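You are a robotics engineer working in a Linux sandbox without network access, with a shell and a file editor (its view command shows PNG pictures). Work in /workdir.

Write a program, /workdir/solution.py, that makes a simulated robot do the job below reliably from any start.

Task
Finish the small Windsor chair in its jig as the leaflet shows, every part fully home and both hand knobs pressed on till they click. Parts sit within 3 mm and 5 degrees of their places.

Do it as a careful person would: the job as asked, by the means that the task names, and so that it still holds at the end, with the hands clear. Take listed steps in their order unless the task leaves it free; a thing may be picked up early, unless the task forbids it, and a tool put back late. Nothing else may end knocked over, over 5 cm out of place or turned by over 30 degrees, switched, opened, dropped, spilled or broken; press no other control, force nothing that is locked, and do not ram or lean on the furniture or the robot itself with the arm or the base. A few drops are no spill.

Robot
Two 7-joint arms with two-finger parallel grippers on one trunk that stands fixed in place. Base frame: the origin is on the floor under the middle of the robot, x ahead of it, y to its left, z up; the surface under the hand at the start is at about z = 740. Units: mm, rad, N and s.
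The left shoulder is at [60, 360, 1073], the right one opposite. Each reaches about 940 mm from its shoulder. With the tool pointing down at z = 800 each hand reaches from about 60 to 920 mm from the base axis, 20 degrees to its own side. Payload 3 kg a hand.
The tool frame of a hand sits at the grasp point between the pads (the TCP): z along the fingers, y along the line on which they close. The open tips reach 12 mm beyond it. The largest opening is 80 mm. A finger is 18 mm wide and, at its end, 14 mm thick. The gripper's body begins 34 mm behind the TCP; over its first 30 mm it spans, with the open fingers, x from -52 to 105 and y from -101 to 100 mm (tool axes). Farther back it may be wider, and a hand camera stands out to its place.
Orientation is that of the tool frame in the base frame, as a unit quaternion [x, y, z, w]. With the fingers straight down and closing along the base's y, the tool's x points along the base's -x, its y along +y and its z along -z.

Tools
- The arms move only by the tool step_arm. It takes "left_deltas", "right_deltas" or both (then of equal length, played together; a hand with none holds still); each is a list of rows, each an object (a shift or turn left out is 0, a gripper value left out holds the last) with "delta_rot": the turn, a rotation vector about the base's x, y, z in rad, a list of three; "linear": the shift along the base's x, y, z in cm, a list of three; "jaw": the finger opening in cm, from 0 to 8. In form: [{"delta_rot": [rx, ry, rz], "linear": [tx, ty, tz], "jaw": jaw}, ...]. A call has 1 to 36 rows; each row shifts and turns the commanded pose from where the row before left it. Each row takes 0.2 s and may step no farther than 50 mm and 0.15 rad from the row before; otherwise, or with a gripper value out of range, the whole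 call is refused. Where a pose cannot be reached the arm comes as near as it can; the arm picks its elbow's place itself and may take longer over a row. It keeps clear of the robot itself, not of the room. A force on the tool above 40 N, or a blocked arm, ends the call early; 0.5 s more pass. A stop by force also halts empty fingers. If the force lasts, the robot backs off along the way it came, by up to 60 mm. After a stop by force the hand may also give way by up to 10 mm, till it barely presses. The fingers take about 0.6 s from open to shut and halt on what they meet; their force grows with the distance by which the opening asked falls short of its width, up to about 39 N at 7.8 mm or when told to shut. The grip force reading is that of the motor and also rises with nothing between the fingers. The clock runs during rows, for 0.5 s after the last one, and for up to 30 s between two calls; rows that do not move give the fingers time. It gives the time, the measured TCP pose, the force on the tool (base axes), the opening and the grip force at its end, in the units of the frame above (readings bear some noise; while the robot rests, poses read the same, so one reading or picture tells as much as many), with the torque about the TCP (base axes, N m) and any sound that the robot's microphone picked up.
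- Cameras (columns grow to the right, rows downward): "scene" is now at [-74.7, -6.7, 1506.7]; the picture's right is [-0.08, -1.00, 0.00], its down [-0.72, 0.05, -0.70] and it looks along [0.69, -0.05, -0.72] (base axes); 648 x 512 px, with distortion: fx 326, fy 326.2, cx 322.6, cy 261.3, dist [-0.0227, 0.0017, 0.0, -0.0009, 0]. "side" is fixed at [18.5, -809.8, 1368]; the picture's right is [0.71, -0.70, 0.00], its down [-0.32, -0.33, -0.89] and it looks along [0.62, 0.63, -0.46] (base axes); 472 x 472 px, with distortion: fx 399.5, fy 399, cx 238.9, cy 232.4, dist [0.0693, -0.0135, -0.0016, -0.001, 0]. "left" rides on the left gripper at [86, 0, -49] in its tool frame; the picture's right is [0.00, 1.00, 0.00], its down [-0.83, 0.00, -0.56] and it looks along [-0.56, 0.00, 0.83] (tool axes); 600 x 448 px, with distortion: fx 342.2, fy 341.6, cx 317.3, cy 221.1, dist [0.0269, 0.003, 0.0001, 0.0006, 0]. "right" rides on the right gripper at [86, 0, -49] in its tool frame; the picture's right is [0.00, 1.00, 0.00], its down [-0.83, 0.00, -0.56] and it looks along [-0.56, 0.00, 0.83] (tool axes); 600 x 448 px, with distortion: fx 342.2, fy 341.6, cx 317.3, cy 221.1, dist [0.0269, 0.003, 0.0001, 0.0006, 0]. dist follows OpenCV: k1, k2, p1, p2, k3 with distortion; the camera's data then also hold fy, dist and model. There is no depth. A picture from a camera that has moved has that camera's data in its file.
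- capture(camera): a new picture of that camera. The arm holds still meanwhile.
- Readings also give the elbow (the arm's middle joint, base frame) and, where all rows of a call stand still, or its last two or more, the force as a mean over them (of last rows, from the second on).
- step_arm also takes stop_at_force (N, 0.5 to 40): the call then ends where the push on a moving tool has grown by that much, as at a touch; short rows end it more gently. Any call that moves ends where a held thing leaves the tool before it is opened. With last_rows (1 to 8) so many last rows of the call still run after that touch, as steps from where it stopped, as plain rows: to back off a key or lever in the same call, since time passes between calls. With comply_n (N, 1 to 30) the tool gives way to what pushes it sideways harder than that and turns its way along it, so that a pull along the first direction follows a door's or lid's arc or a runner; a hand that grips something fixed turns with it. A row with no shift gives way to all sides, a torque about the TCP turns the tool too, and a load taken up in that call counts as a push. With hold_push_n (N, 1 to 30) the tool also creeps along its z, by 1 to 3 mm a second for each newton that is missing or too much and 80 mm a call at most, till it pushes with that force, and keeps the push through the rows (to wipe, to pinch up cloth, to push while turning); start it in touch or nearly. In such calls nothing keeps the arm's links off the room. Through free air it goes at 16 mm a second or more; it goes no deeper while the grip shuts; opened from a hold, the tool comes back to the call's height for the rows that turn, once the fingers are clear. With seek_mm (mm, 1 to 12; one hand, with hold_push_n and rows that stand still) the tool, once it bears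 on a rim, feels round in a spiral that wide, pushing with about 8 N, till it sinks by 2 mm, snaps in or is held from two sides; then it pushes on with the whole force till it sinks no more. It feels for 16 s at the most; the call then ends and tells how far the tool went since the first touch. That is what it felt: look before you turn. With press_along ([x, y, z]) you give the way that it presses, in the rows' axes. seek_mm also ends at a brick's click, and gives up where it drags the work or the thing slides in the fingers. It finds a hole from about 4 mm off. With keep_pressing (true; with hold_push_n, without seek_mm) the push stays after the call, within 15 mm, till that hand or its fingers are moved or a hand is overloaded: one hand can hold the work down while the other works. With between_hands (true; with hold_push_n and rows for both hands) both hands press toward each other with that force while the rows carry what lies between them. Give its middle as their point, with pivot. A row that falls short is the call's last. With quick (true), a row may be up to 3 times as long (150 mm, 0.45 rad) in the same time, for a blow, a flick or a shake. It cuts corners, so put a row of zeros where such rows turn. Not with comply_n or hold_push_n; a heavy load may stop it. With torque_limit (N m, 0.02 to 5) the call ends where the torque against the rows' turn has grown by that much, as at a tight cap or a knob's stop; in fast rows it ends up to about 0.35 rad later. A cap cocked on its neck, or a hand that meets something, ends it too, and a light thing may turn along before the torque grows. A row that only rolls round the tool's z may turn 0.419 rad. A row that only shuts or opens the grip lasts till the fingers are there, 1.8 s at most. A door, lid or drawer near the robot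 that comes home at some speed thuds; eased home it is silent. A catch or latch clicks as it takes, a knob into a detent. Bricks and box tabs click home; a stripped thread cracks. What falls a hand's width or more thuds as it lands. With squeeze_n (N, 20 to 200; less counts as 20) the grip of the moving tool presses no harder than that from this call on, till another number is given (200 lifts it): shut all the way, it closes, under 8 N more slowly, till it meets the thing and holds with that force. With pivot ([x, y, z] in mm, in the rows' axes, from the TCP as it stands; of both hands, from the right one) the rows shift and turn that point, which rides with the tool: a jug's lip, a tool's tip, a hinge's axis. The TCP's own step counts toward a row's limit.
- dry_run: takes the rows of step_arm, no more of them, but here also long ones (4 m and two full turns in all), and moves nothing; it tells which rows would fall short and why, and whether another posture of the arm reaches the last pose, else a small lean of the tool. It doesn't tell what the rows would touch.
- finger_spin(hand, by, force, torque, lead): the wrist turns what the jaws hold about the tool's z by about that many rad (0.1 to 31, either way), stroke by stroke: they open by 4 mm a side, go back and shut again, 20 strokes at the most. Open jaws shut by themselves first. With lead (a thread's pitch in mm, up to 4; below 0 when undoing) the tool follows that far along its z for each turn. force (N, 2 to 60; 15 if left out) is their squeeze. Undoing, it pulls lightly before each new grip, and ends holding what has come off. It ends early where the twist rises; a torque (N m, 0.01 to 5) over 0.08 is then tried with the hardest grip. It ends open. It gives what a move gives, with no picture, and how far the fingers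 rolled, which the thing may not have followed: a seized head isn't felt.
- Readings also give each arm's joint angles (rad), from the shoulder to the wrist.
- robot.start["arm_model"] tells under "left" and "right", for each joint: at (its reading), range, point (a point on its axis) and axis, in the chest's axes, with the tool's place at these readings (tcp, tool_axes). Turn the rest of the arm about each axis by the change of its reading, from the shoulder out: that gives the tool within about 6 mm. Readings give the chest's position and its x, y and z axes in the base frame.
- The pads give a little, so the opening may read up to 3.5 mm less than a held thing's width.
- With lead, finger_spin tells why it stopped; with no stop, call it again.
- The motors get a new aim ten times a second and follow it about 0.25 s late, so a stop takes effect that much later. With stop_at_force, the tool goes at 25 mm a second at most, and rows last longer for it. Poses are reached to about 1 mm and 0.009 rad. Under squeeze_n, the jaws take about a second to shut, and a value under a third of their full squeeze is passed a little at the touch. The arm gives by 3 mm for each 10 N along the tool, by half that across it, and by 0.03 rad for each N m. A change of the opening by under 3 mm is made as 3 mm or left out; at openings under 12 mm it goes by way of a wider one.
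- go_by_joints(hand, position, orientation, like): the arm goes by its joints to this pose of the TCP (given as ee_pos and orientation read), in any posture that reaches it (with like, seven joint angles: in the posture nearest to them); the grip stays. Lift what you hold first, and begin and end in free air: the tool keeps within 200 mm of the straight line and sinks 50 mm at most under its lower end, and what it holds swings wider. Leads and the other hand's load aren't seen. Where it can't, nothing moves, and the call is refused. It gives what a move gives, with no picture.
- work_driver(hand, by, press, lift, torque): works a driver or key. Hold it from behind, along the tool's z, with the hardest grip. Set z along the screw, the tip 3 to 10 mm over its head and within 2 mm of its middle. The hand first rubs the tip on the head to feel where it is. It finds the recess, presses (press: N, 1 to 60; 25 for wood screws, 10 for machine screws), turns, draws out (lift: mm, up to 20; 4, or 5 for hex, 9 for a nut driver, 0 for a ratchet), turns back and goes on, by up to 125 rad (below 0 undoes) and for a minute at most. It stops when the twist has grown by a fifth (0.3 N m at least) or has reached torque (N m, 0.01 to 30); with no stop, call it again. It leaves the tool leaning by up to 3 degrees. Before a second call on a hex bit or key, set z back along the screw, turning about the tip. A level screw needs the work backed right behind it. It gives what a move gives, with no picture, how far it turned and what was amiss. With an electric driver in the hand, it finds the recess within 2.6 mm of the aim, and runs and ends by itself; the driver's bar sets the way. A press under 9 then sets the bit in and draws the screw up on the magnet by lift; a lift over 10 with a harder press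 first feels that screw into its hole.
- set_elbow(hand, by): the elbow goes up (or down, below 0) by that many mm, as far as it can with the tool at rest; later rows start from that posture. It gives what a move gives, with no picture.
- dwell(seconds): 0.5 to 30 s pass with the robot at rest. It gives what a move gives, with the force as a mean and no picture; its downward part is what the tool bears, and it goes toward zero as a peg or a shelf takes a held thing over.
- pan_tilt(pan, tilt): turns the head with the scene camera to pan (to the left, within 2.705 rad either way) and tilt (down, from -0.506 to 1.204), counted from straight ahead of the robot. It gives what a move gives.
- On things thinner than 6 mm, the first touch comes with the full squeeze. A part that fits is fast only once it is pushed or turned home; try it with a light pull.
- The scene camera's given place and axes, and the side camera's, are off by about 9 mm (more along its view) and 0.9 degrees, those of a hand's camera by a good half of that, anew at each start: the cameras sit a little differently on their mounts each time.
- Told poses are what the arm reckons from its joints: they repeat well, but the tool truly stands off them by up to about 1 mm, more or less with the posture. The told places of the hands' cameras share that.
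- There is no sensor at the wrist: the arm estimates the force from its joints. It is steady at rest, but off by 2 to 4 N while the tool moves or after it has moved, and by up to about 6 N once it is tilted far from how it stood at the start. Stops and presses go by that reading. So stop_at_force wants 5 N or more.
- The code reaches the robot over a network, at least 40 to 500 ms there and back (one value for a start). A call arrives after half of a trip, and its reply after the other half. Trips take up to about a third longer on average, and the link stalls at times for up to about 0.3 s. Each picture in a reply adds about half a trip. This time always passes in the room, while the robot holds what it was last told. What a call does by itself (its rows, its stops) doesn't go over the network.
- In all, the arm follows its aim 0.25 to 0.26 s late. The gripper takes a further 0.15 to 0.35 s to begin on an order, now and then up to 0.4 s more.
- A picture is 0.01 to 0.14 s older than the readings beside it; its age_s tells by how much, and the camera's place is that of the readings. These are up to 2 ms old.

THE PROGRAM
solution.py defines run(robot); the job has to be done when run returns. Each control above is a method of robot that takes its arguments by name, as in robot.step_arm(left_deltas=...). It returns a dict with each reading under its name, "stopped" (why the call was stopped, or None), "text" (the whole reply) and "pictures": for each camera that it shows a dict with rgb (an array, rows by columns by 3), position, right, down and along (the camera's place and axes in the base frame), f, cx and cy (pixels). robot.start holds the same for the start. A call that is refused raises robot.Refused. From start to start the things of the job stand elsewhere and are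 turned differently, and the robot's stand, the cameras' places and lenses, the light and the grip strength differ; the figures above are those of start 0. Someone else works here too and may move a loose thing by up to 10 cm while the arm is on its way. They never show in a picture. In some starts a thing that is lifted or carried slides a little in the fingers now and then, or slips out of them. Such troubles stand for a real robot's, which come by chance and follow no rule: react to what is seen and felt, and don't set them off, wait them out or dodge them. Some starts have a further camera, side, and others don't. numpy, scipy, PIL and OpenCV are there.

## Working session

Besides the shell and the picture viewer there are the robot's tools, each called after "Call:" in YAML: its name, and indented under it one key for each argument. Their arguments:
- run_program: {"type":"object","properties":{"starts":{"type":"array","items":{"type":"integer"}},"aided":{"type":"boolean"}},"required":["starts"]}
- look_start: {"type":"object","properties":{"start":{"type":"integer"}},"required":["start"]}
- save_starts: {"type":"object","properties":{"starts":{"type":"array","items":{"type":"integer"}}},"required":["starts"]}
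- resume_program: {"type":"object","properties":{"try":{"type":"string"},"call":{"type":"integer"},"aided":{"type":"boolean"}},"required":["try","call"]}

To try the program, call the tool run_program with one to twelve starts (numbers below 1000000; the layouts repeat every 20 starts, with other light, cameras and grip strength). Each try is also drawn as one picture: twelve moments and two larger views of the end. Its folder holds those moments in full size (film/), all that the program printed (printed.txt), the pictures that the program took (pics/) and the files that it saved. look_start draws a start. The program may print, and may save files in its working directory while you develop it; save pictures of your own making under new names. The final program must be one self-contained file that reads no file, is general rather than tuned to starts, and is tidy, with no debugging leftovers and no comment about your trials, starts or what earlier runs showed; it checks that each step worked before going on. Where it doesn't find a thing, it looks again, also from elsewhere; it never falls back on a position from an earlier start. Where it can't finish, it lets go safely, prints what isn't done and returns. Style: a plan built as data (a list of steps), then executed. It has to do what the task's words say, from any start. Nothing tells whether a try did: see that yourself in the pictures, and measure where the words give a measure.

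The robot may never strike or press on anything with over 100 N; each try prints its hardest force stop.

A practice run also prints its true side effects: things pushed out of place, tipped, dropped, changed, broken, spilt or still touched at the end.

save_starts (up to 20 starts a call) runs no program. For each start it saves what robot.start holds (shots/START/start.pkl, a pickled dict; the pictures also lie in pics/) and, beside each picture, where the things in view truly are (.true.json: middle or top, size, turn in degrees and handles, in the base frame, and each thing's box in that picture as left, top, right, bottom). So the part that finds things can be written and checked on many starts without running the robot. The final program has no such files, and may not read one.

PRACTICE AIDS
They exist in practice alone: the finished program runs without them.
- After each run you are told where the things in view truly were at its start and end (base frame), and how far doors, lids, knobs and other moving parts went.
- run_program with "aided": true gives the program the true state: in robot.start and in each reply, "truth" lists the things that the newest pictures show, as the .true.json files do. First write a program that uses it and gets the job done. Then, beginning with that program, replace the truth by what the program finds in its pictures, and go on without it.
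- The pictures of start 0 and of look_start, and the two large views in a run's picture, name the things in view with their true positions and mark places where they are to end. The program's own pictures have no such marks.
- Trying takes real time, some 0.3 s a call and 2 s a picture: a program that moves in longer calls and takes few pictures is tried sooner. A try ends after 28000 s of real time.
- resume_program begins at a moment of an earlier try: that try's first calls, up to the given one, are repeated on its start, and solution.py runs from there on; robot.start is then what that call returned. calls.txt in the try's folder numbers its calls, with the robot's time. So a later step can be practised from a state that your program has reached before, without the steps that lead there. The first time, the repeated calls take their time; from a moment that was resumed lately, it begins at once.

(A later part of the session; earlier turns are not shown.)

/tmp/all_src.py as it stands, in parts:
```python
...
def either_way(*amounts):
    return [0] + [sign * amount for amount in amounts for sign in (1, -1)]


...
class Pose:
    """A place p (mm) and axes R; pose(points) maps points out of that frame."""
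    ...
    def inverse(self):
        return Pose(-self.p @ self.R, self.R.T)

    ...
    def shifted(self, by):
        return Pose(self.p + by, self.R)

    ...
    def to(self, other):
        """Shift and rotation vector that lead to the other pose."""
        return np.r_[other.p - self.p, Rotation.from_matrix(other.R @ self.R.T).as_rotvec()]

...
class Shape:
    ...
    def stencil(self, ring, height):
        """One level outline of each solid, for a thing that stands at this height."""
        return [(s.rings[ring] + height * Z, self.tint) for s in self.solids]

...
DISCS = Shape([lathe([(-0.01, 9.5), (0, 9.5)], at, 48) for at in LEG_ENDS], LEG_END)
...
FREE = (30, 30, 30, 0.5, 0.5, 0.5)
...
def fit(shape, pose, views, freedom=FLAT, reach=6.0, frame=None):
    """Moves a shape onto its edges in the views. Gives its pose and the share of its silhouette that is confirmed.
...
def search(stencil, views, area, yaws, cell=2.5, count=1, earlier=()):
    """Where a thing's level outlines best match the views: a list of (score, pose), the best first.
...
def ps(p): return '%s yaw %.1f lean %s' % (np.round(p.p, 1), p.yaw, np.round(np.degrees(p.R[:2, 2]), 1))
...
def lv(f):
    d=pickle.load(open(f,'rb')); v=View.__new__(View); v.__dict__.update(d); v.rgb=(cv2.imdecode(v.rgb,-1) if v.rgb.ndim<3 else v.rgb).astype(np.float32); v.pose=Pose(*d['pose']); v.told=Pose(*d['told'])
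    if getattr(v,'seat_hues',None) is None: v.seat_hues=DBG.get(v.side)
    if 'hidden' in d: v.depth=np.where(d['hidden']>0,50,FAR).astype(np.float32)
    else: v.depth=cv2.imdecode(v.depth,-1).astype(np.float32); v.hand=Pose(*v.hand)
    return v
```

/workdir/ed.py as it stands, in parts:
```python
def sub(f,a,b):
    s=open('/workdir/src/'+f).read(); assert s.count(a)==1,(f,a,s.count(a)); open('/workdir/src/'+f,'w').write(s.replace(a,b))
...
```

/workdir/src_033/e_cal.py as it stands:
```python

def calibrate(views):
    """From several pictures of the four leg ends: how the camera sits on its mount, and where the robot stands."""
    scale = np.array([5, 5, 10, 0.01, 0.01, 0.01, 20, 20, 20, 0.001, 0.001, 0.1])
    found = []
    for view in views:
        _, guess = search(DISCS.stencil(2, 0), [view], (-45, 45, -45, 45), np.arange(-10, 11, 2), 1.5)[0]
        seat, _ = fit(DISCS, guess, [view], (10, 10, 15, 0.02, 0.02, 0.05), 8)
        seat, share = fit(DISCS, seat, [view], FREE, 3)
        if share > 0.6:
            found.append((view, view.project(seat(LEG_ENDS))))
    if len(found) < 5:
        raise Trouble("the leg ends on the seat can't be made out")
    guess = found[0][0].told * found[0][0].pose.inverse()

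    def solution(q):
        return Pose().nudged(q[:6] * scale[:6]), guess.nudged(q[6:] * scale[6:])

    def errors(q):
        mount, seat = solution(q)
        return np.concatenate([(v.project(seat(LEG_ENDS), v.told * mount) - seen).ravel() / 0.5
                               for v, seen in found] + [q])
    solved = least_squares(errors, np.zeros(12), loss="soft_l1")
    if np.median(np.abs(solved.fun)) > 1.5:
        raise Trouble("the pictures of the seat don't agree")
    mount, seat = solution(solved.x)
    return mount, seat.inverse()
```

```bash
cd /workdir && cat src/c_vision.py && cat final_run.py && cat src/z_dbg.py && cat x6.py && cat xr.py res.sh
```

```text
# ---------------------------------------------------------------- pictures

FAR = 1e6


def hues(rgb):
    """The logarithms of brightness, of red over green and of green over blue."""
    return np.log(np.maximum(rgb, 1) + 4) @ np.array([[1 / 3, 1, 0], [1 / 3, -1, 1], [1 / 3, 0, -1]])


class View:
    """A picture with its camera. base is the robot's frame; mount corrects the camera's told place."""

    def __init__(self, picture, base=Pose(), mount=Pose()):
        self.rgb = picture["rgb"].astype(np.float32)
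        u, _, vt = np.linalg.svd(np.array([picture["right"], picture["down"], picture["along"]], float).T)
        self.told = Pose(picture["position"], u @ vt)
        self.pose = base * self.told * mount
        self.focal = np.array([picture["f"], picture.get("fy", picture["f"])], float)
        self.centre = np.array([picture["cx"], picture["cy"]], float)
        self.dist = np.array(picture.get("dist", np.zeros(5)), float)
        self.depth = np.full(self.rgb.shape[:2], FAR, np.float32)

    def project(self, points, pose=None):
        q = (pose or self.pose).local(points)
        x, y = np.moveaxis(np.clip(q[..., :2] / np.maximum(q[..., 2:], 1e-3), -3, 3), -1, 0)
        r2 = np.minimum(x * x + y * y, 3)
        k1, k2, p1, p2, k3 = self.dist
        gain = 1 + r2 * (k1 + r2 * (k2 + r2 * k3))
        return self.centre + self.focal * np.stack([x * gain + 2 * p1 * x * y + p2 * (r2 + 2 * x * x),
                                                    y * gain + 2 * p2 * x * y + p1 * (r2 + 2 * y * y)], -1)

    def sample(self, image, pixels, smooth=cv2.INTER_LINEAR):
        pixels = np.asarray(pixels, np.float32)
        return cv2.remap(image, pixels[..., 0], pixels[..., 1], smooth, borderMode=cv2.BORDER_REPLICATE)

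    def colours(self, points, inward=0):
        """The hues at these points, or so many pixels aside from them."""
        return hues(self.sample(self.rgb, (self.project(points) + inward)[None])[0])

    def shows(self, points):
        """Which points lie in the picture with nothing known in front of them."""
        pixels, depth = self.project(points), self.pose.local(points)[..., 2]
        height, width = self.depth.shape
        inside = ((pixels > 3) & (pixels < (width - 4, height - 4))).all(-1) & (depth > 20)
        u, v = np.moveaxis(np.where(inside[..., None], pixels, 0).round().astype(int), -1, 0)
        return inside & (depth < self.depth[v, u])

    def behind(self, things, rim=2, ahead=0.0):
        """This view without what lies behind the given (shape, pose) pairs, or up to so far ahead of them."""
        faces = np.concatenate([pose(s.contour(pose.local(self.pose.p))[1])
                                for shape, pose in things for s in shape.solids] + [np.zeros((0, 4, 3))])
        corners = self.pose.local(faces)
        order = [k for k in np.argsort(-corners[..., 2].mean(1)) if corners[k, :, 2].min() > 5]
        index = np.full(self.depth.shape, -1, np.int32)
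        for k, face in zip(order, self.project(faces[order]).round().astype(np.int32)):
            cv2.fillConvexPoly(index, face, int(k))
        v, u = np.nonzero(index >= 0)
        rays = (np.c_[u, v] - self.centre) / self.focal
        rays = np.c_[rays / (1 + self.dist[0] * (rays ** 2).sum(1, keepdims=True)), np.ones(len(u))]
        normals, k = np.cross(corners[:, 2] - corners[:, 0], corners[:, 3] - corners[:, 1]), index[v, u]
        reach = (normals * corners[:, 0]).sum(1)[k] / np.minimum((normals[k] * rays).sum(1), -1e-9)
        depth = np.full_like(self.depth, FAR)
        depth[v, u] = np.clip(reach, corners[..., 2].min(1)[k], corners[..., 2].max(1)[k]) - ahead
        view = copy.copy(self)
        view.depth = np.minimum(self.depth, cv2.erode(depth, np.ones((2 * rim + 1,) * 2, np.uint8)))
        return view

    def less(self, backdrop):
        """What has changed since an earlier picture from the same place."""
        gain = np.median((self.rgb + 1) / (backdrop.rgb + 1), axis=(0, 1))
        view = copy.copy(self)
        view.rgb = 50 * np.tanh(np.abs(self.rgb - gain * backdrop.rgb) / 40)
        return view

    def outline(self, shape, pose, spacing=2.0):
        """Points on the thing's silhouette (in its own frame) and the outward directions there (in the picture)."""
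        contours = [s.contour(pose.local(self.pose.p)) for s in shape.solids]
        edges, faces = (np.concatenate(c) for c in zip(*contours))
        ends = self.project(pose(edges))
        along = ends[:, 1] - ends[:, 0]
        reached = np.r_[0, np.cumsum(np.linalg.norm(along, axis=1))]
        marks = np.interp(np.arange(spacing / 2, reached[-1], max(spacing, reached[-1] / 600)),
                          reached, np.arange(len(reached)))
        index, share = marks.astype(int), (marks % 1)[:, None]
        points = edges[index, 0] * (1 - share) + edges[index, 1] * share
        normals = unit(along[index]) @ np.array([[0, 1], [-1, 0]])
        pixels = self.project(pose(points))
        keep = self.shows(pose(points))
        if keep.any():
            corner = pixels[keep].min(0) - 4
            mask = np.zeros((3 * (pixels[keep].max(0) + 4 - corner)).astype(int)[::-1], np.uint8)
            for face in (3 * (self.project(pose(faces)) - corner)).round().astype(np.int32):
                cv2.fillConvexPoly(mask, face, 1)
            u, v = (3 * (pixels[keep] + 1.2 * normals[keep] - corner)).round().astype(int).T
            keep[keep] = mask[v, u] == 0
        return points[keep], normals[keep]

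    def edges(self, shape, pose, reach):
        """Seeks the thing's edge across its silhouette: points, directions, pixels found and their weights."""
        points, normals = self.outline(shape, pose)
        if len(points) == 0:
            return points, normals, normals, np.zeros(0)
        pixels = self.project(pose(points))
        steps = np.arange(-reach - 2, reach + 2.01, 0.25)
        across = pixels[:, None] + steps[:, None] * normals[:, None]
        aside = normals[:, None] @ np.array([[0, 0.8], [-0.8, 0]])
        colours = sum(self.sample(self.rgb, across + k * aside, cv2.INTER_CUBIC) for k in (-1, 0, 1)) / 3
        fall = -4 * ndimage.gaussian_filter1d(colours, 2.5, axis=1, order=1, mode="nearest")
        strength = np.linalg.norm(fall, axis=2) if reach < 1.6 or shape.tint is None else fall @ unit(shape.tint)
        peaks = (strength >= np.roll(strength, 1, 1)) & (strength > np.roll(strength, -1, 1))
        score = np.where(peaks & (np.abs(steps) <= reach), strength, 0) * np.exp(-0.5 * (steps / reach) ** 2)
        rows, best = np.arange(len(points)), score.argmax(1)
        weight = np.where(score[rows, best] > 0, np.clip((strength[rows, best] - 1.5) / 5, 0, 1), 0)
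        # The lens blurs light, not pixel values, so the edge lies where the light falls off fastest.
        steepness = np.linalg.norm(fall * np.abs(colours) ** 1.2, axis=2)
        best = np.clip(np.where(np.abs(steps - steps[best, None]) < 0.8, steepness, -1).argmax(1), 1, len(steps) - 2)
        a, b, c = (steepness[rows, best + k] for k in (-1, 0, 1))
        offset = steps[best] + 0.125 * np.clip((c - a) / np.maximum(2 * b - a - c, 1e-6), -1, 1)
        return points, normals, pixels + offset[:, None] * normals, weight


FLAT = (30, 30, 0.01, 1e-5, 1e-5, 0.5)
FREE = (30, 30, 30, 0.5, 0.5, 0.5)


def misfit(view, pose, edges):
    points, normals, found, weight = edges
    return ((view.project(pose(points)) - found) * normals).sum(1) * np.sqrt(weight)


def fit(shape, pose, views, freedom=FLAT, reach=6.0, frame=None):
    """Moves a shape onto its edges in the views. Gives its pose and the share of its silhouette that is confirmed.

    freedom says how far it may be off: mm along, then rad about, the axes of the frame."""
    frame = frame or Pose(pose.p)
    inside, d = frame.inverse() * pose, np.zeros(6)

    def moved(q):
        return frame * Pose().nudged(q * freedom) * inside

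    for r in [r for r in (reach, reach * 0.7, reach * 0.45) if r > 2] + [2, 2, 1.5, 1.2]:
        found = [(v, v.edges(shape, moved(d), r)) for v in views]
        if sum(e[3].sum() for _, e in found) < 5:
            return pose, 0.0

        def errors(q):
            at = moved(q)
            return np.concatenate([misfit(v, at, e) for v, e in found])

        jacobian = np.stack([errors(d + 1e-4 * k) for k in np.eye(6)], 1) / 1e-4 - errors(d)[:, None] / 1e-4
        for _ in range(4):
            e0 = errors(d)
            weighted = jacobian.T / (1 + (e0 / (0.25 * r)) ** 2) / r ** 2
            d = d - np.linalg.solve(weighted @ jacobian + np.eye(6), weighted @ e0 + d)
    return moved(d), support(shape, moved(d), views)


def likeliest(shape, guesses, views):
    """Of (penalty, pose) guesses that differ little from the first, the pose whose silhouette lies best on edges."""
    penalties, poses = zip(*guesses)
    scores = -len(views) * np.array(penalties, float)
    for view in views:
        points, normals = view.outline(shape, poses[0])
        if len(points) > 5:
            blur = max(0.8, 0.6 * view.focal[0] / np.linalg.norm(poses[0](points) - view.pose.p, axis=1).mean())
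            pixels = view.project(np.array([pose(points) for pose in poses]))
            fall = sum(normals[:, k, None] * view.sample(ndimage.gaussian_filter(view.rgb, (blur, blur, 0), order), pixels)
                       for k, order in enumerate([(0, 1, 0), (1, 0, 0)]))
            strength = blur * np.linalg.norm(fall, axis=2)
            scores += (strength / (strength + 5)).sum(1) / max(len(points), 30)
    return poses[scores.argmax()]


def support(shape, pose, views):
    """The share of a thing's silhouette that lies on edges in the views."""
    hits = []
    for view in views:
        points, normals, found, weight = view.edges(shape, pose, 1.5)
        hits.append(weight * (np.abs(((view.project(pose(points)) - found) * normals).sum(1)) < 0.9))
    hits = np.concatenate(hits)
    return float(hits.sum() / max(len(hits), 15))


def exposure(shape, pose, views):
    """How much of a thing's silhouette the views show between them, in whole silhouettes."""
    total = 0
    for view in views:
        free = copy.copy(view)
        free.centre, free.depth = view.centre + 500, np.broadcast_to(FAR, np.add(view.depth.shape, 1000))
        total += len(view.outline(shape, pose)[0]) / max(len(free.outline(shape, pose)[0]), 15)
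    return total


def likeness(kind, pose, views):
    """How well, from 0 to 1, the inside of a part's silhouette has the colour of its wood, which pales in bright light."""
    off = [np.full((1, 3), 9.0)]
    for view in views:
        points, normals = view.outline(kind.shape, pose)
        if len(points):
            inset = max(2.5, 3 * view.focal[0] / np.linalg.norm(pose.p - view.pose.p))
            seen = view.colours(pose(points), -inset * normals) - view.seat_hues
            off.append(seen + np.maximum(seen[:, :1], 0) * (0, 0.2, 0.2) - kind.wood.hues)
    return min(1.0, 2.2 * np.exp(-0.5 * ((np.concatenate(off) / kind.wood.spread) ** 2).sum(1)).mean())


def search(stencil, views, area, yaws, cell=2.5, count=1, earlier=()):
    """Where a thing's level outlines best match the views: a list of (score, pose), the best first.

    stencil holds (polygon, tint) pairs, area is (x from, x to, y from, y to); what the earlier views show doesn't count."""
    xs, ys = np.arange(area[0], area[1], cell), np.arange(area[2], area[3], cell)
    layers = {}
    for polygon, tint in stencil:
        closed = np.vstack([polygon, polygon[:1]]) if len(polygon) > 2 else np.asarray(polygon, float)
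        reached = np.r_[0, np.cumsum(np.linalg.norm(np.diff(closed, axis=0), axis=1))]
        marks = np.interp(np.linspace(0, reached[-1], int(reached[-1] / 1.5) + 1, endpoint=False),
                          reached, np.arange(len(reached)))
        index = marks.astype(int)
        along = closed[index + 1] - closed[index]
        layers.setdefault((round(float(closed[0, 2]), 1), tint), []).append(
            np.hstack([closed[index] + along * (marks % 1)[:, None], np.cross(unit(along), Z)]))
    layers = {key: np.concatenate(value) for key, value in layers.items()}
    radius = int(max(np.linalg.norm(v[:, :2], axis=1).max() for v in layers.values()) / cell) + 2
    size = [cv2.getOptimalDFTSize(len(a) + 2 * radius) for a in (ys, xs)]
    grid = np.stack(np.meshgrid(area[0] + cell * (np.arange(size[1]) - radius),
                                area[2] + cell * (np.arange(size[0]) - radius)), -1)
    fields = {key: fft.rfft2(new_slopes(views, earlier, grid, *key)) for key in layers}
    total = sum(len(v) for v in layers.values())
    best, best_yaw = np.full((len(ys), len(xs)), -1.0), np.zeros((len(ys), len(xs)))
    for yaw in yaws:
        spectrum = 0
        for key, marks in layers.items():
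            column, row, _ = (np.round(marks[:, :3] @ about(Z, yaw).T / cell).astype(int) + radius).T
            kernel = np.zeros((2, *size), np.float32)
            for k, weights in enumerate((marks[:, 3:] @ about(Z, yaw).T).T[:2]):
                np.add.at(kernel[k], (row, column), weights / total)
            spectrum = spectrum + (fields[key] * np.conj(fft.rfft2(kernel))).sum(0)
        score = fft.irfft2(spectrum, size)[:len(ys), :len(xs)]
        best_yaw[score > best] = yaw
        best = np.maximum(best, score)
    found = []
    for _ in range(count):
        row, column = np.unravel_index(best.argmax(), best.shape)
        found.append((float(best[row, column]), level(xs[column], ys[row], 0, best_yaw[row, column])))
        best[np.hypot(xs - xs[column], ys[:, None] - ys[row]) < 15] = -1
    return found


def slopes(views, grid, height, tint):
    """The direction in which a tint falls off over a level grid, and its full slope, as means of the views that show each place."""
    points = np.dstack([grid, np.full(grid.shape[:2], height)])
    total, seen = np.zeros((2, 2, *grid.shape[:2])), 0
    for view in views:
        pixels = view.project(points)
        image = cv2.GaussianBlur(np.sqrt(view.rgb) @ np.float32(unit(tint)), (0, 0), 0.7)
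        flat = cv2.GaussianBlur(view.sample(image, pixels), (0, 0), 0.7)
        fall = -np.array(np.gradient(flat)[::-1])
        shown = view.shows(points)
        total += shown * np.array([fall / (np.hypot(*fall) + 0.12), fall])
        seen = seen + shown
    return np.float32(total / np.maximum(seen, np.clip(len(views), 1, 1.5)))


def new_slopes(views, earlier, *where):
    """The direction in which a tint falls off, faded out where the earlier views show much the same slope."""
    (direction, now), (_, before) = slopes(views, *where), slopes(earlier, *where)
    return direction * np.clip(1 - 1.5 * (now * before).sum(0) / ((now ** 2).sum(0) + 1e-3), 0, 1)


def run(robot):
    joiner, left = Joiner(robot), list(PLAN)
    try:
        joiner.survey()
        while left:
            joiner.do(left[0])
            left.pop(0)
    except Exception as reason:
        print(f"Stopped: {reason}")
    joiner.withdraw()
    print("Not done: " + ", ".join(step.name for step in left) if left else "The chair is finished.")


import pickle, time, os
np.set_printoptions(suppress=True, linewidth=200, precision=2)
DBG = dict(calls=0, t=0.0, pics=0, log=None, quiet=False)
def ps(p): return '%s yaw %.1f lean %s' % (np.round(p.p, 1), p.yaw, np.round(np.degrees(p.R[:2, 2]), 1))
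def note(*a):
    line = '[%d %.0fs cpu%.0f] ' % (DBG['calls'], DBG['t'], time.process_time()) + ' '.join(('%.2f' % x) if isinstance(x, float) else str(x) for x in a)
    if DBG['log'] == 'print': print(line); return
    with open('log.txt', 'a') as f: f.write(line.replace('np.float64', '') + '\n')
def counted(h, control, r):
    DBG['calls'] += 1; DBG['t'] = r.get('t', DBG['t'])
    if control == 'capture': return
    if control in ('dry_run', 'set_elbow'): return
    extra = [l for l in r['text'].split('\n') if l.strip() and not l.startswith(('t:', 'left_', 'right_', 'chest', 'head', 'left joints', 'right joints', 'truth'))]
    if extra or r.get('stopped'): note('  !', h.side, control, h.pose.p, 'F', h.force, 'open', h.opening, str(extra).replace('the force on the tool changed by as much as was asked; the commanded pose now lies on the row\'s line, as far along as the tool got','FORCE')[:330])
def short(h, path, r):
    if 'fall short' not in r['text']: return
    import re
    k = int(re.search(r'row (\d+)', r['text']).group(1)); o = DBG['shop'].other(h)
    room = Room(h, [(o.shape, o.pose)] + o.posture.balls)
    note('  dry', h.side, r['text'][r['text'].index('('):][:70], 'of', len(path) - 1, 'gap', round(room.gap(path[k], h.opening)), round(room.gap(path[k - 1], h.opening)), 'strain', float(h.strain(path[k])), path[k].p, h.reading('joint angles'))
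def st(h, tag=''): note(tag, h.side, h.pose.p, 'F', h.force, 'T', h.reading('wrist_torque'), 'open', h.opening)
def pk(p): return (p.p, p.R)
def keep(v, h, tag=''):
    d = dict(v.__dict__, rgb=cv2.imencode('.png', v.rgb.astype(np.uint8))[1], pose=pk(v.pose), told=pk(v.told), depth=cv2.imencode('.png', np.minimum(v.depth, 65000).astype(np.uint16))[1], hand=pk(h.pose), opening=h.opening, side=h.side)
    v.tag = 'p%03d' % DBG['calls']
    pickle.dump(d, open(v.tag + '.pkl', 'wb')); return v
def case(what, thing, hand, expected, views, backdrop, pose):
    pickle.dump(dict(what=what, kind=sname(thing), tool=pk(hand.pose), expected=pk(expected), pose=pk(pose), backdrop=backdrop.tag if len(views) > 2 else None,
                     views=[(v.tag, pk(v.pose), cv2.imencode('.png', np.minimum(v.depth, 65000).astype(np.uint16))[1]) for v in views[:2]]), open('case%03d.pkl' % DBG['calls'], 'wb'))
def truth(h, name):
    return [(np.round(h.base(t['centre']), 1).tolist(), t['yaw'], t['tilt']) for t in h.readings.get('truth', []) if name in t['name']]
SHAPES = dict(SEAT=SEAT, JIG=JIG, RACK=RACK, BLOCK=BLOCK, REST=REST, LEAFLET=LEAFLET, OTHER_KIT=OTHER_KIT, UNEXPLORED=UNEXPLORED)
KINDS = dict(WEDGE=WEDGE, LONG=LONG, SHORT=SHORT, POST=POST, RAIL=RAIL, KNOB=KNOB, CREST=CREST)
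SHAPES.update({k: v.shape for k, v in KINDS.items()})
def sname(t): return [k for k, v in SHAPES.items() if v.solids is t.shape.solids][0]
def save_state(shop, tag=None):
    s = dict(calls=DBG['calls'], tag=tag, readings={k: v for k, v in shop.hands[0].readings.items() if k not in ('pictures', 'arm_model')}, hands=[(pk(h.base), pk(h.mount)) for h in shop.hands],
             things=[(sname(t), pk(t.pose), shop.things.index(t.holder) if t.holder in shop.things else None, t.home) for t in shop.things], measured=[t.measured for t in shop.things], flags=[(t.lost, t.fallen, t.upturned) for t in shop.things], top=shop.top and shop.top.points[np.unique(shop.top.convex_hull)], worker=[getattr(shop, 'worker', None) is h for h in shop.hands])
    pickle.dump(s, open('state%03d.pkl' % DBG['calls'], 'wb')); note('STATE', tag)
def load_state(shop, f):
    s = pickle.load(open(f, 'rb')); DBG['calls'] = s['calls']
    rd = shop.hands[0].readings; rd.setdefault('arm_model', pickle.load(open('/workdir/shots/0/start.pkl', 'rb'))['arm_model'])
    for k, v in s['readings'].items(): rd.setdefault(k, v)
    for h, (b, m) in zip(shop.hands, s['hands']): h.base, h.mount = Pose(*b), Pose(*m)
    shop.things = [Thing(SHAPES[n], Pose(*p), KINDS.get(n), home=home) for n, p, _, home in s['things']]
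    for t, (_, _, k, _) in zip(shop.things, s['things']): t.holder = None if k is None else shop.things[k]
    for t in shop.things:
        if t.holder: t.slot = min([sl for k, sl in IN_RACK + IN_BLOCK if k is t.kind], key=lambda sl: np.linalg.norm((t.holder.pose * sl).p - t.pose.p))
    for t, m in zip(shop.things, s.get('measured', [])): t.measured = m
    for t, m in zip(shop.things, s.get('flags', [])): t.lost, t.fallen, t.upturned = m
    shop.top = Delaunay(s['top']) if s.get('top') is not None else Delaunay(np.concatenate([p(sh.points)[::5, :2] for sh, p in shop.standing()]))
    import glob
    z = [g for g in sorted(glob.glob(os.path.dirname(f) + '/state*.pkl')) if pickle.load(open(g, 'rb'))['tag'] == 0]
    if z:
        c = pickle.load(open(z[0], 'rb'))['calls']; P = [g for g in sorted(glob.glob(os.path.dirname(f) + '/p???.pkl')) if int(g[-7:-4]) <= c]
        G = np.array(list(product((-20, 0, 20, 60), (-20, 0, 20), [0])))
        for h, p in zip(shop.hands, (P[:9], P[13:22])): h.seat_hues = DBG[h.side] = np.median(np.concatenate([lv(g).colours(G) for g in p]), 0)
    d = os.path.dirname(f); z = [g for g in sorted(glob.glob(d + '/state*.pkl')) if pickle.load(open(g, 'rb'))['tag'] == 0]
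    if z and getattr(shop, 'want_earlier', True):
        s0 = pickle.load(open(z[0], 'rb')); P = [g for g in sorted(glob.glob(d + '/p???.pkl')) if int(g[-7:-4]) <= s0['calls']]
        shop.earlier = [lv(g).behind([(SHAPES[n], Pose(*p)) for n, p, _, _ in s0['things']], ahead=-4).behind([(SHAPES[n], Pose(*p)) for n, p, _, _ in s0['things'] if n in KINDS]) for g in P[9:13] + P[22:]]
    for h, w in zip(shop.hands, s.get('worker', [0, 1])):
        if w: shop.worker = h
    return s
def lv(f):
    d=pickle.load(open(f,'rb')); v=View.__new__(View); v.__dict__.update(d); v.rgb=(cv2.imdecode(v.rgb,-1) if v.rgb.ndim<3 else v.rgb).astype(np.float32); v.pose=Pose(*d['pose']); v.told=Pose(*d['told'])
    if getattr(v,'seat_hues',None) is None: v.seat_hues=DBG.get(v.side)
    if 'hidden' in d: v.depth=np.where(d['hidden']>0,50,FAR).astype(np.float32)
    else: v.depth=cv2.imdecode(v.depth,-1).astype(np.float32); v.hand=Pose(*v.hand)
    return v
import traceback
def run(robot):
    shop=DBG['shop']=Joiner(robot); step=None
    try:
        shop.survey(); save_state(shop,0)
        for k,step in enumerate(PLAN):
            shop.do(step); save_state(shop,k+1)
        print('DONE')
    except Exception as e:
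        print('TROUBLE',step and step.name,e); note('TROUBLE',traceback.format_exc()[-900:]); save_state(shop,99)
    shop.withdraw()
import traceback
def run(robot):
    shop=DBG['shop']=Joiner(robot); load_state(shop,'/workdir/runs/022_start130/state688.pkl')
    t=shop.loose(CREST)[0]; t.lost=t.fallen=True; t.measured=False; t.pose=Pose(t.pose.p-(70,0,0))
    try:
        shop.do(PLAN[-1]); shop.withdraw(); print('DONE')
    except Exception as e:
        print('TROUBLE',e); note('TROUBLE',traceback.format_exc()[-900:]); save_state(shop,99)
#!/bin/bash
# res.sh <run dir> <steps done> : builds a solution that resumes from that state; prints the call number
n=$(grep "STATE $2\$" runs/$1/log.txt | tail -1 | sed 's/\[\([0-9]*\) .*/\1/')
f=$(printf "/workdir/runs/$1/state%03d.pkl" $n)
cat > /tmp/xr.py <<F
import traceback
def run(robot):
    shop=DBG['shop']=Joiner(robot); load_state(shop,'$f')
    try:
        for k,step in list(enumerate(PLAN))[$2:${3:-99}]:
            shop.do(step); save_state(shop,k+1)
    except Exception as e:
        print('TROUBLE',step.name,e); note('TROUBLE',traceback.format_exc()[-600:])
F
./mk.sh /tmp/xr.py; echo call $n
```

```bash
cd /workdir && ls runs/034_start294 | head -30; head -30 runs/034_start294/log.txt | cut -c1-220; grep -n "DISCS\|def stencil\|def either_way" src/*.py | head -20; sed -n 1,189p src/a_geom.py
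```

```text
calls.txt
film
film.png
log.txt
p006.pkl
p009.pkl
p012.pkl
p015.pkl
p018.pkl
p021.pkl
p024.pkl
p027.pkl
p030.pkl
pics
printed.txt
solution.py
[3 4s cpu1] seat 0.58 [497.5 -60.    0. ] yaw 0.0 lean [0. 0.]
src/a_geom.py:34:def either_way(*amounts):
src/b_kit.py:55:    def stencil(self, ring, height):
src/b_kit.py:88:DISCS = Shape([lathe([(-0.01, 9.5), (0, 9.5)], at, 48) for at in LEG_ENDS], LEG_END)
src/e_cal.py:8:        _, guess = search(DISCS.stencil(2, 0), [view], (-45, 45, -45, 45), np.arange(-10, 11, 2), 1.5)[0]
src/e_cal.py:9:        seat, _ = fit(DISCS, guess, [view], (10, 10, 15, 0.02, 0.02, 0.05), 8)
src/e_cal.py:10:        seat, share = fit(DISCS, seat, [view], FREE, 3)
src/g_shop.py:152:        sight = Room(hand, [t for t in self.standing(*without) if t[0] is not UNEXPLORED] + [(DISCS, Pose(BENCH * Z))])
src/g_shop.py:182:            score, seat = search(SEAT.stencil(2, height) + DISCS.stencil(2, height), [view],
src/h_job.py:203:        seat, share = fit(DISCS, Pose(), [view.behind(hidden_by, 4).behind([(t.shape, t.pose) for t in self.things if t.home])],
"""Finishes the small Windsor chair in its jig, in the order that the leaflet shows."""
import copy
import heapq
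from contextlib import suppress
from dataclasses import dataclass, replace
from functools import cache, cached_property, partial
from itertools import islice, product

import cv2
import numpy as np
from scipy import fft, ndimage
from scipy.optimize import least_squares
from scipy.spatial import Delaunay, cKDTree
from scipy.spatial.transform import Rotation

X, Y, Z = np.eye(3)


# ---------------------------------------------------------------- poses

def unit(v):
    v = np.asarray(v, float)
    return v / np.maximum(np.linalg.norm(v, axis=-1, keepdims=True), 1e-12)


def turn(rotvec):
    return Rotation.from_rotvec(rotvec).as_matrix()


def about(axis, degrees):
    return turn(np.asarray(axis, float) * np.radians(degrees))


def either_way(*amounts):
    return [0] + [sign * amount for amount in amounts for sign in (1, -1)]


def wrap(degrees):
    return (degrees + 180) % 360 - 180


def bearing(v):
    return float(np.degrees(np.arctan2(v[1], v[0])))


def angle_between(a, b):
    return float(np.degrees(np.arccos(np.clip(unit(a) @ unit(b), -1, 1))))


def swing(a, b):
    """The smallest turn that takes direction a to direction b."""
    axis = np.cross(a, b)
    return about(unit(axis) if np.linalg.norm(axis) > 1e-9 else X, angle_between(a, b))


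class Pose:
    """A place p (mm) and axes R; pose(points) maps points out of that frame."""

    def __init__(self, p=(0, 0, 0), R=np.eye(3)):
        self.p, self.R = np.array(p, float), np.array(R, float)

    def __call__(self, points):
        return np.asarray(points, float) @ self.R.T + self.p

    def __mul__(self, other):
        return Pose(self(other.p), self.R @ other.R)

    def inverse(self):
        return Pose(-self.p @ self.R, self.R.T)

    def local(self, points):
        return (np.asarray(points, float) - self.p) @ self.R

    def shifted(self, by):
        return Pose(self.p + by, self.R)

    def nudged(self, d):
        return Pose(self.p + d[:3], turn(d[3:]) @ self.R)

    def to(self, other):
        """Shift and rotation vector that lead to the other pose."""
        return np.r_[other.p - self.p, Rotation.from_matrix(other.R @ self.R.T).as_rotvec()]

    def near(self, other, mm):
        """Whether the other pose is within so many mm, a turn counting as at 200 mm from its axis."""
        return np.linalg.norm(self.to(other) * (1, 1, 1, 200, 200, 200)) < mm

    @property
    def yaw(self):
        return bearing(self.R[:, 0])

    @property
    def lean(self):
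        return angle_between(self.R[:, 2], Z)

    @property
    def lies(self):
        return 45 < self.lean < 135


def level(x, y, z, yaw=0.0):
    return Pose((x, y, z), about(Z, yaw))


def unrolled(pose):
    """The pose of a part that lies on its side, without any roll about its length."""
    across = unit(np.cross(Z, pose.R[:, 2]))
    return Pose(pose.p, np.c_[np.cross(across, pose.R[:, 2]), across, pose.R[:, 2]])


def hand_axes(azimuth, tilt=0.0):
    """Fingers down, then tipped toward the azimuth by tilt; the camera trails behind."""
    return about(Z, azimuth) @ about(Y, -tilt) @ np.diag([-1.0, 1.0, -1.0])


# ---------------------------------------------------------------- shapes

class Solid:
    """A closed surface of stacked rings: bottom to top, each counter-clockwise."""

    def __init__(self, rings):
        v = self.rings = np.asarray(rings, float)
        beside = np.roll(v, -1, 1)
        self.quads = np.stack([v[:-1], beside[:-1], beside[1:], v[1:]], 2)
        self.normals = unit(np.cross(beside[1:] - v[:-1], v[1:] - beside[:-1]))
        self.middles = self.quads.mean(2)

    def contour(self, eye):
        """Ends of the edges between faces turned to and from the eye, with the face in front on their left."""
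        front = ((eye - self.middles) * self.normals).sum(-1) > 0
        beside = np.roll(front, -1, 1)
        above = np.vstack([front[1:], front[-1:]])
        q = self.quads
        pairs = [q[front & ~beside][:, [1, 2]], q[~front & beside][:, [2, 1]],
                 q[front & ~above][:, [2, 3]], q[~front & above][:, [3, 2]]]
        return np.concatenate(pairs), q[front]

    def cloud(self, spacing=6.0):
        """Points spread over the surface."""
        points = []
        for a, b, c, d in self.quads.reshape(-1, 4, 3):
            nu = int(max(np.linalg.norm(b - a), np.linalg.norm(c - d)) / spacing) + 2
            nv = int(max(np.linalg.norm(d - a), np.linalg.norm(c - b)) / spacing) + 2
            points.append(np.linspace(np.linspace(a, b, nu), np.linspace(d, c, nu), nv).reshape(-1, 3))
        points = np.concatenate(points)
        return points[np.unique(np.round(points / (0.6 * spacing)), axis=0, return_index=True)[1]]


def heading(degrees):
    a = np.radians(degrees)
    return np.stack([np.cos(a), np.sin(a), np.zeros_like(a)], -1)


def lathe(profile, at=(0, 0, 0), sides=24):
    """A turned part from (height, radius) pairs."""
    profile = [(profile[0][0], 0)] + list(profile) + [(profile[-1][0], 0)]
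    ring = heading(np.arange(sides) * 360 / sides)
    return Solid([ring * r + h * Z + at for h, r in profile])


def rod(foot, top, radius):
    ring = radius * heading(np.arange(0.0, 360, 30))
    return Solid([0 * ring + foot, ring + foot, ring + top, 0 * ring + top])


def slab(profile, at=(0, 0, 0)):
    """A four-sided part from (height, half size in x, half size in y)."""
    profile = [(profile[0][0], 0, 0)] + list(profile) + [(profile[-1][0], 0, 0)]
    corners = np.array([[1, -1, 0], [1, 1, 0], [-1, 1, 0], [-1, -1, 0]])
    return Solid([corners * (a, b, 0) + h * Z + at for h, a, b in profile])


def box(x, y, z):
    """A block that spans these ranges."""
    return slab([(h, (x[1] - x[0]) / 2, (y[1] - y[0]) / 2) for h in z], (np.mean(x), np.mean(y), 0))


def bow(span, arms, profile):
    """A rail bent round the seat's back, with straight arms and round ends, from (height, half width) pairs."""
    angles = np.linspace(-span, span, int(span / 2.5) + 1)
    line = list(BOW_CENTRE + BOW_RADIUS * heading(angles))
    if arms:
        line = [line[0] - arms * X] + line + [line[-1] - arms * X]
        angles = np.r_[-span, angles, span]
    cap = np.array([45, 90, 135])
    line = np.array(line + line[-1:] * 3 + line[::-1] + line[:1] * 3)
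    out = heading(np.r_[angles, span + cap, angles[::-1] + 180, 180 - span + cap])
    profile = [(profile[0][0], 0)] + list(profile) + [(profile[-1][0], 0)]
    return Solid([line + out * w + h * Z for h, w in profile])
```

```bash
cd /workdir && cp -r src src_034 && cat > t.py <<'E'
from ed import *
sub('e_cal.py','''        _, guess = search(DISCS.stencil(2, 0), [view], (-45, 45, -45, 45), np.arange(-10, 11, 2), 1.5)[0]
        seat, _ = fit(DISCS, guess, [view], (10, 10, 15, 0.02, 0.02, 0.05), 8)
        seat, share = fit(DISCS, seat, [view], FREE, 3)
        if share > 0.6:
''','''        seat, share = leg_ends(view)
        if share > 0.6:
''')
sub('e_cal.py','''def calibrate(views):''','''def leg_ends(view):
    """The seat's pose as one picture gives it, and how well the leg ends show there; the camera may sit nearer or farther than told."""
    best = Pose(), 0.0
    for height in either_way(8, 16, 24):
        _, guess = search(DISCS.stencil(2, height), [view], (-60, 60, -60, 60), np.arange(-10, 11, 2), 1.5)[0]
        seat, _ = fit(DISCS, guess.shifted(height * Z), [view], (10, 10, 15, 0.02, 0.02, 0.05), 8)
        best = max(best, fit(DISCS, seat, [view], FREE, 3), key=lambda f: f[1])
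        if best[1] > 0.85:
            break
    return best


def calibrate(views):''')
E
python t.py && cat > t.py <<'E'
from dev import *
V=[lv(g) for g in sorted(glob.glob('runs/034_start294/p0*.pkl'))]
t=time.time()
for v in V:
    p,s=leg_ends(v); print(round(s,2),ps(p))
print(time.time()-t)
m,b=calibrate(V); print(m.to(Pose()),ps(b.inverse()))
E
python t.py; ls runs | wc -l; ls runs | tail -20
```

```text
0.9 [ 16.6  16.6 -15. ] yaw 0.1 lean [ 0.2 -0.1]
0.96 [ 16.6  16.3 -15. ] yaw -0.0 lean [ 0.4 -0.2]
0.97 [ 16.7  17.3 -15.1] yaw -0.2 lean [0.4 0.1]
0.96 [ 17.1  17.9 -14.3] yaw 0.0 lean [0.3 0.1]
0.94 [ 25.2  11.1 -12.7] yaw -0.0 lean [ 0.1 -0.2]
0.87 [ 15.8  17.4 -14.7] yaw -0.0 lean [ 0.2 -0.2]
0.8 [ 20.8  13.6 -14.7] yaw 0.0 lean [ 0.1 -0.5]
0.91 [ 22.3   3.4 -13.2] yaw 0.2 lean [ 0.  -0.4]
0.85 [ 18.7   4.3 -14.6] yaw 0.0 lean [-0.3 -0. ]
1.8644464015960693
[ 6.65 -5.76 13.98  0.01  0.    0.  ] [512.2 -50.1 875.4] yaw 0.0 lean [-0.  0.]
159
032_start275
032_start276
032_start277
032_start278
033_start279
033_start280
033_start281
033_start282
033_start283
033_start284
033_start285
033_start286
034_start287
034_start288
034_start289
034_start290
034_start291
034_start292
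034_start293
034_start294
```

```bash
cd /workdir && cat > t.py <<'E'
from dev import *
for d in sorted(glob.glob('runs/03[0234]_start*'))[:28]:
    P=sorted(glob.glob(d+'/p???.pkl'))
    if len(P)<26: continue
    L=[l for l in open(d+'/log.txt') if 'calibrated' in l]
    for k,ps2 in enumerate((P[:9],P[13:22])):
        V=[lv(g) for g in ps2]
        sh=[leg_ends(v)[1] for v in V]
        m,b=calibrate(V)
        old=np.array(re.findall(r'\[([^\[\]]*)\]',L[k])[1].split(),float); om=np.array(re.findall(r'\[([^\[\]]*)\]',L[k])[3].split(),float)
        print(d[5:],k,'min share %.2f'%min(sh),np.round(b.inverse().p-old,1),np.round(m.to(Pose())[:3]-om[:3],1),np.round(om[:3]))
E
python t.py
```

```text
030_start257 0 min share 0.66 [-0. -0.  0.] [-0. -0.  0.] [ 0. -3.  2.]
030_start257 1 min share 0.70 [-0. -0.  0.] [ 0. -0. -0.] [-2.  5.  6.]
030_start258 0 min share 0.63 [-0.  0. -0.] [ 0. -0.  0.] [-3. -0.  5.]
030_start258 1 min share 0.69 [ 0. -0. -0.] [-0.  0. -0.] [-5. -1. -9.]
030_start259 0 min share 0.70 [ 0. -0. -0.] [-0. -0.  0.] [-1.  2.  3.]
030_start259 1 min share 0.81 [ 0.  0. -0.] [0. 0. 0.] [-1. -1. 10.]
030_start260 0 min share 0.67 [ 0. -0. -0.] [-0. -0. -0.] [-2.  5.  0.]
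030_start260 1 min share 0.70 [-0.  0. -0.] [ 0. -0. -0.] [ -3.  -5. -14.]
030_start261 0 min share 0.70 [0.  0.1 0.1] [0.1 0.1 0. ] [5. 2. 9.]
030_start261 1 min share 0.77 [ 0. -0. -0.] [ 0. -0.  0.] [-2.  3.  9.]
030_start262 0 min share 0.73 [ 0. -0.  0.] [-0.  0.  0.] [-6. -3. -7.]
030_start262 1 min share 0.76 [ 0. -0.  0.] [ 0. -0. -0.] [-2.  1. -7.]
030_start263 0 min share 0.66 [-0. -0.  0.] [-0. -0.  0.] [ 0.  4. 10.]
030_start263 1 min share 0.70 [ 0. -0.  0.] [ 0. -0.  0.] [-1.  4. -7.]
030_start264 0 min share 0.72 [-0.  0.  0.] [ 0.  0. -0.] [-1. -1. -4.]
030_start264 1 min share 0.68 [0. 0. 0.] [0. 0. 0.] [5. 3. 1.]
032_start271 0 min share 0.65 [-0.   0.1 -0.2] [-0.2  0.4 -0.2] [ 4.  4. -3.]
032_start271 1 min share 0.73 [0. 0. 0.] [-0.  0. -0.] [-2. -2. -3.]
032_start272 0 min share 0.68 [-0.  0.  0.] [ 0. -0.  0.] [1. 1. 2.]
032_start272 1 min share 0.73 [-0. -0. -0.] [-0. -0. -0.] [-7. -1. 11.]
032_start273 0 min share 0.67 [ 0.  0. -0.] [-0. -0.  0.] [-1.  3. -5.]
032_start273 1 min share 0.80 [-0. -0. -0.] [-0.  0. -0.] [6. 6. 2.]
032_start274 0 min share 0.72 [0. 0. 0.] [-0. -0.  0.] [-2. -0.  6.]
032_start274 1 min share 0.86 [-0. -0.  0.] [-0.  0. -0.] [ 1. -3.  8.]
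032_start275 0 min share 0.64 [-0.  0.  0.] [ 0. -0.  0.] [1. 4. 1.]
032_start275 1 min share 0.77 [ 0. -0.  0.] [-0.  0.  0.] [2. 4. 4.]
032_start276 0 min share 0.73 [ 0.  0. -0.] [-0.  0. -0.] [-5.  4. -6.]
032_start276 1 min share 0.74 [ 0. -0.  0.] [ 0.1 -0.   0.1] [ 1. -3.  5.]
032_start277 0 min share 0.71 [0. 0. 0.] [-0. -0.  0.] [ 0. -0.  2.]
032_start277 1 min share 0.69 [ 0. -0.  0.] [-0. -0.  0.] [ 4.  5. -3.]
032_start278 0 min share 0.69 [-0.  0. -0.] [-0.  0. -0.] [-0. -1.  4.]
032_start278 1 min share 0.66 [ 0.1 -0.   0.1] [ 0.1  0.1 -0.1] [ -3.   5. -15.]
033_start279 0 min share 0.63 [ 0. -0.  0.] [-0.1  0.1 -0.1] [-8. -7.  2.]
033_start279 1 min share 0.82 [ 0.  0. -0.] [ 0. -0. -0.] [-1. -4.  8.]
033_start280 0 min share 0.68 [0. 0. 0.] [-0. -0.  0.] [ 4. -1. -3.]
033_start280 1 min share 0.72 [-0. -0.  0.] [-0.  0. -0.] [ 2. -1.  2.]
033_start281 0 min share 0.66 [ 0. -0. -0.] [-0.  0.  0.] [ 0.  4. -2.]
033_start281 1 min share 0.78 [0. 0. 0.] [ 0. -0. -0.] [-5. -1. -7.]
033_start282 0 min share 0.65 [-0. -0.  0.] [-0.  0.  0.] [ 4.  2. -8.]
033_start282 1 min share 0.78 [-0.  -0.1  0. ] [ 0.1 -0.1  0.1] [2. 1. 5.]
033_start283 0 min share 0.73 [ 0. -0. -0.] [ 0. -0.  0.] [ 2. -1.  4.]
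033_start283 1 min share 0.65 [-0.1 -0.1 -0. ] [ 0.  -0.2  0.4] [ -2.  -2. -11.]
033_start284 0 min share 0.65 [-0. -0. -0.] [-0. -0. -0.] [ -1.  -3. -12.]
033_start284 1 min share 0.69 [-0.  -0.  -0.2] [ 0. -0.  0.] [-1.  0. -5.]
033_start285 0 min share 0.67 [0. 0. 0.] [-0. -0.  0.] [-0.  1. -5.]
033_start285 1 min share 0.75 [-0. -0.  0.] [-0. -0. -0.] [-2.  0. -4.]
033_start286 0 min share 0.63 [ 0. -0.  0.] [ 0.  0. -0.] [1. 3. 7.]
033_start286 1 min share 0.76 [ 0. -0. -0.] [ 0. -0.  0.] [ 0.  1. -9.]
034_start287 0 min share 0.70 [-0.  0.  0.] [-0.  0.  0.] [ -5.   2. -11.]
034_start287 1 min share 0.69 [ 0.  0. -0.] [-0. -0. -0.] [ 4. -4. -9.]
034_start288 0 min share 0.76 [0. 0. 0.] [-0.  0.  0.] [3. 1. 7.]
034_start288 1 min share 0.61 [0. 0. 0.] [-0.  0.  0.] [-4. -5. -3.]
034_start289 0 min share 0.69 [ 0. -0.  0.] [-0.  0.  0.] [ 0.  1. -0.]
034_start289 1 min share 0.73 [ 0.  -0.  -0.1] [ 0.1 -0.2  0.3] [-0.  3. -1.]
034_start290 0 min share 0.64 [-0.   0.   0.2] [-0.1 -0.3  0.3] [ 6.  3. -7.]
034_start290 1 min share 0.73 [-0.   0.  -0.1] [-0.  0. -0.] [ 7. -1. -3.]
```

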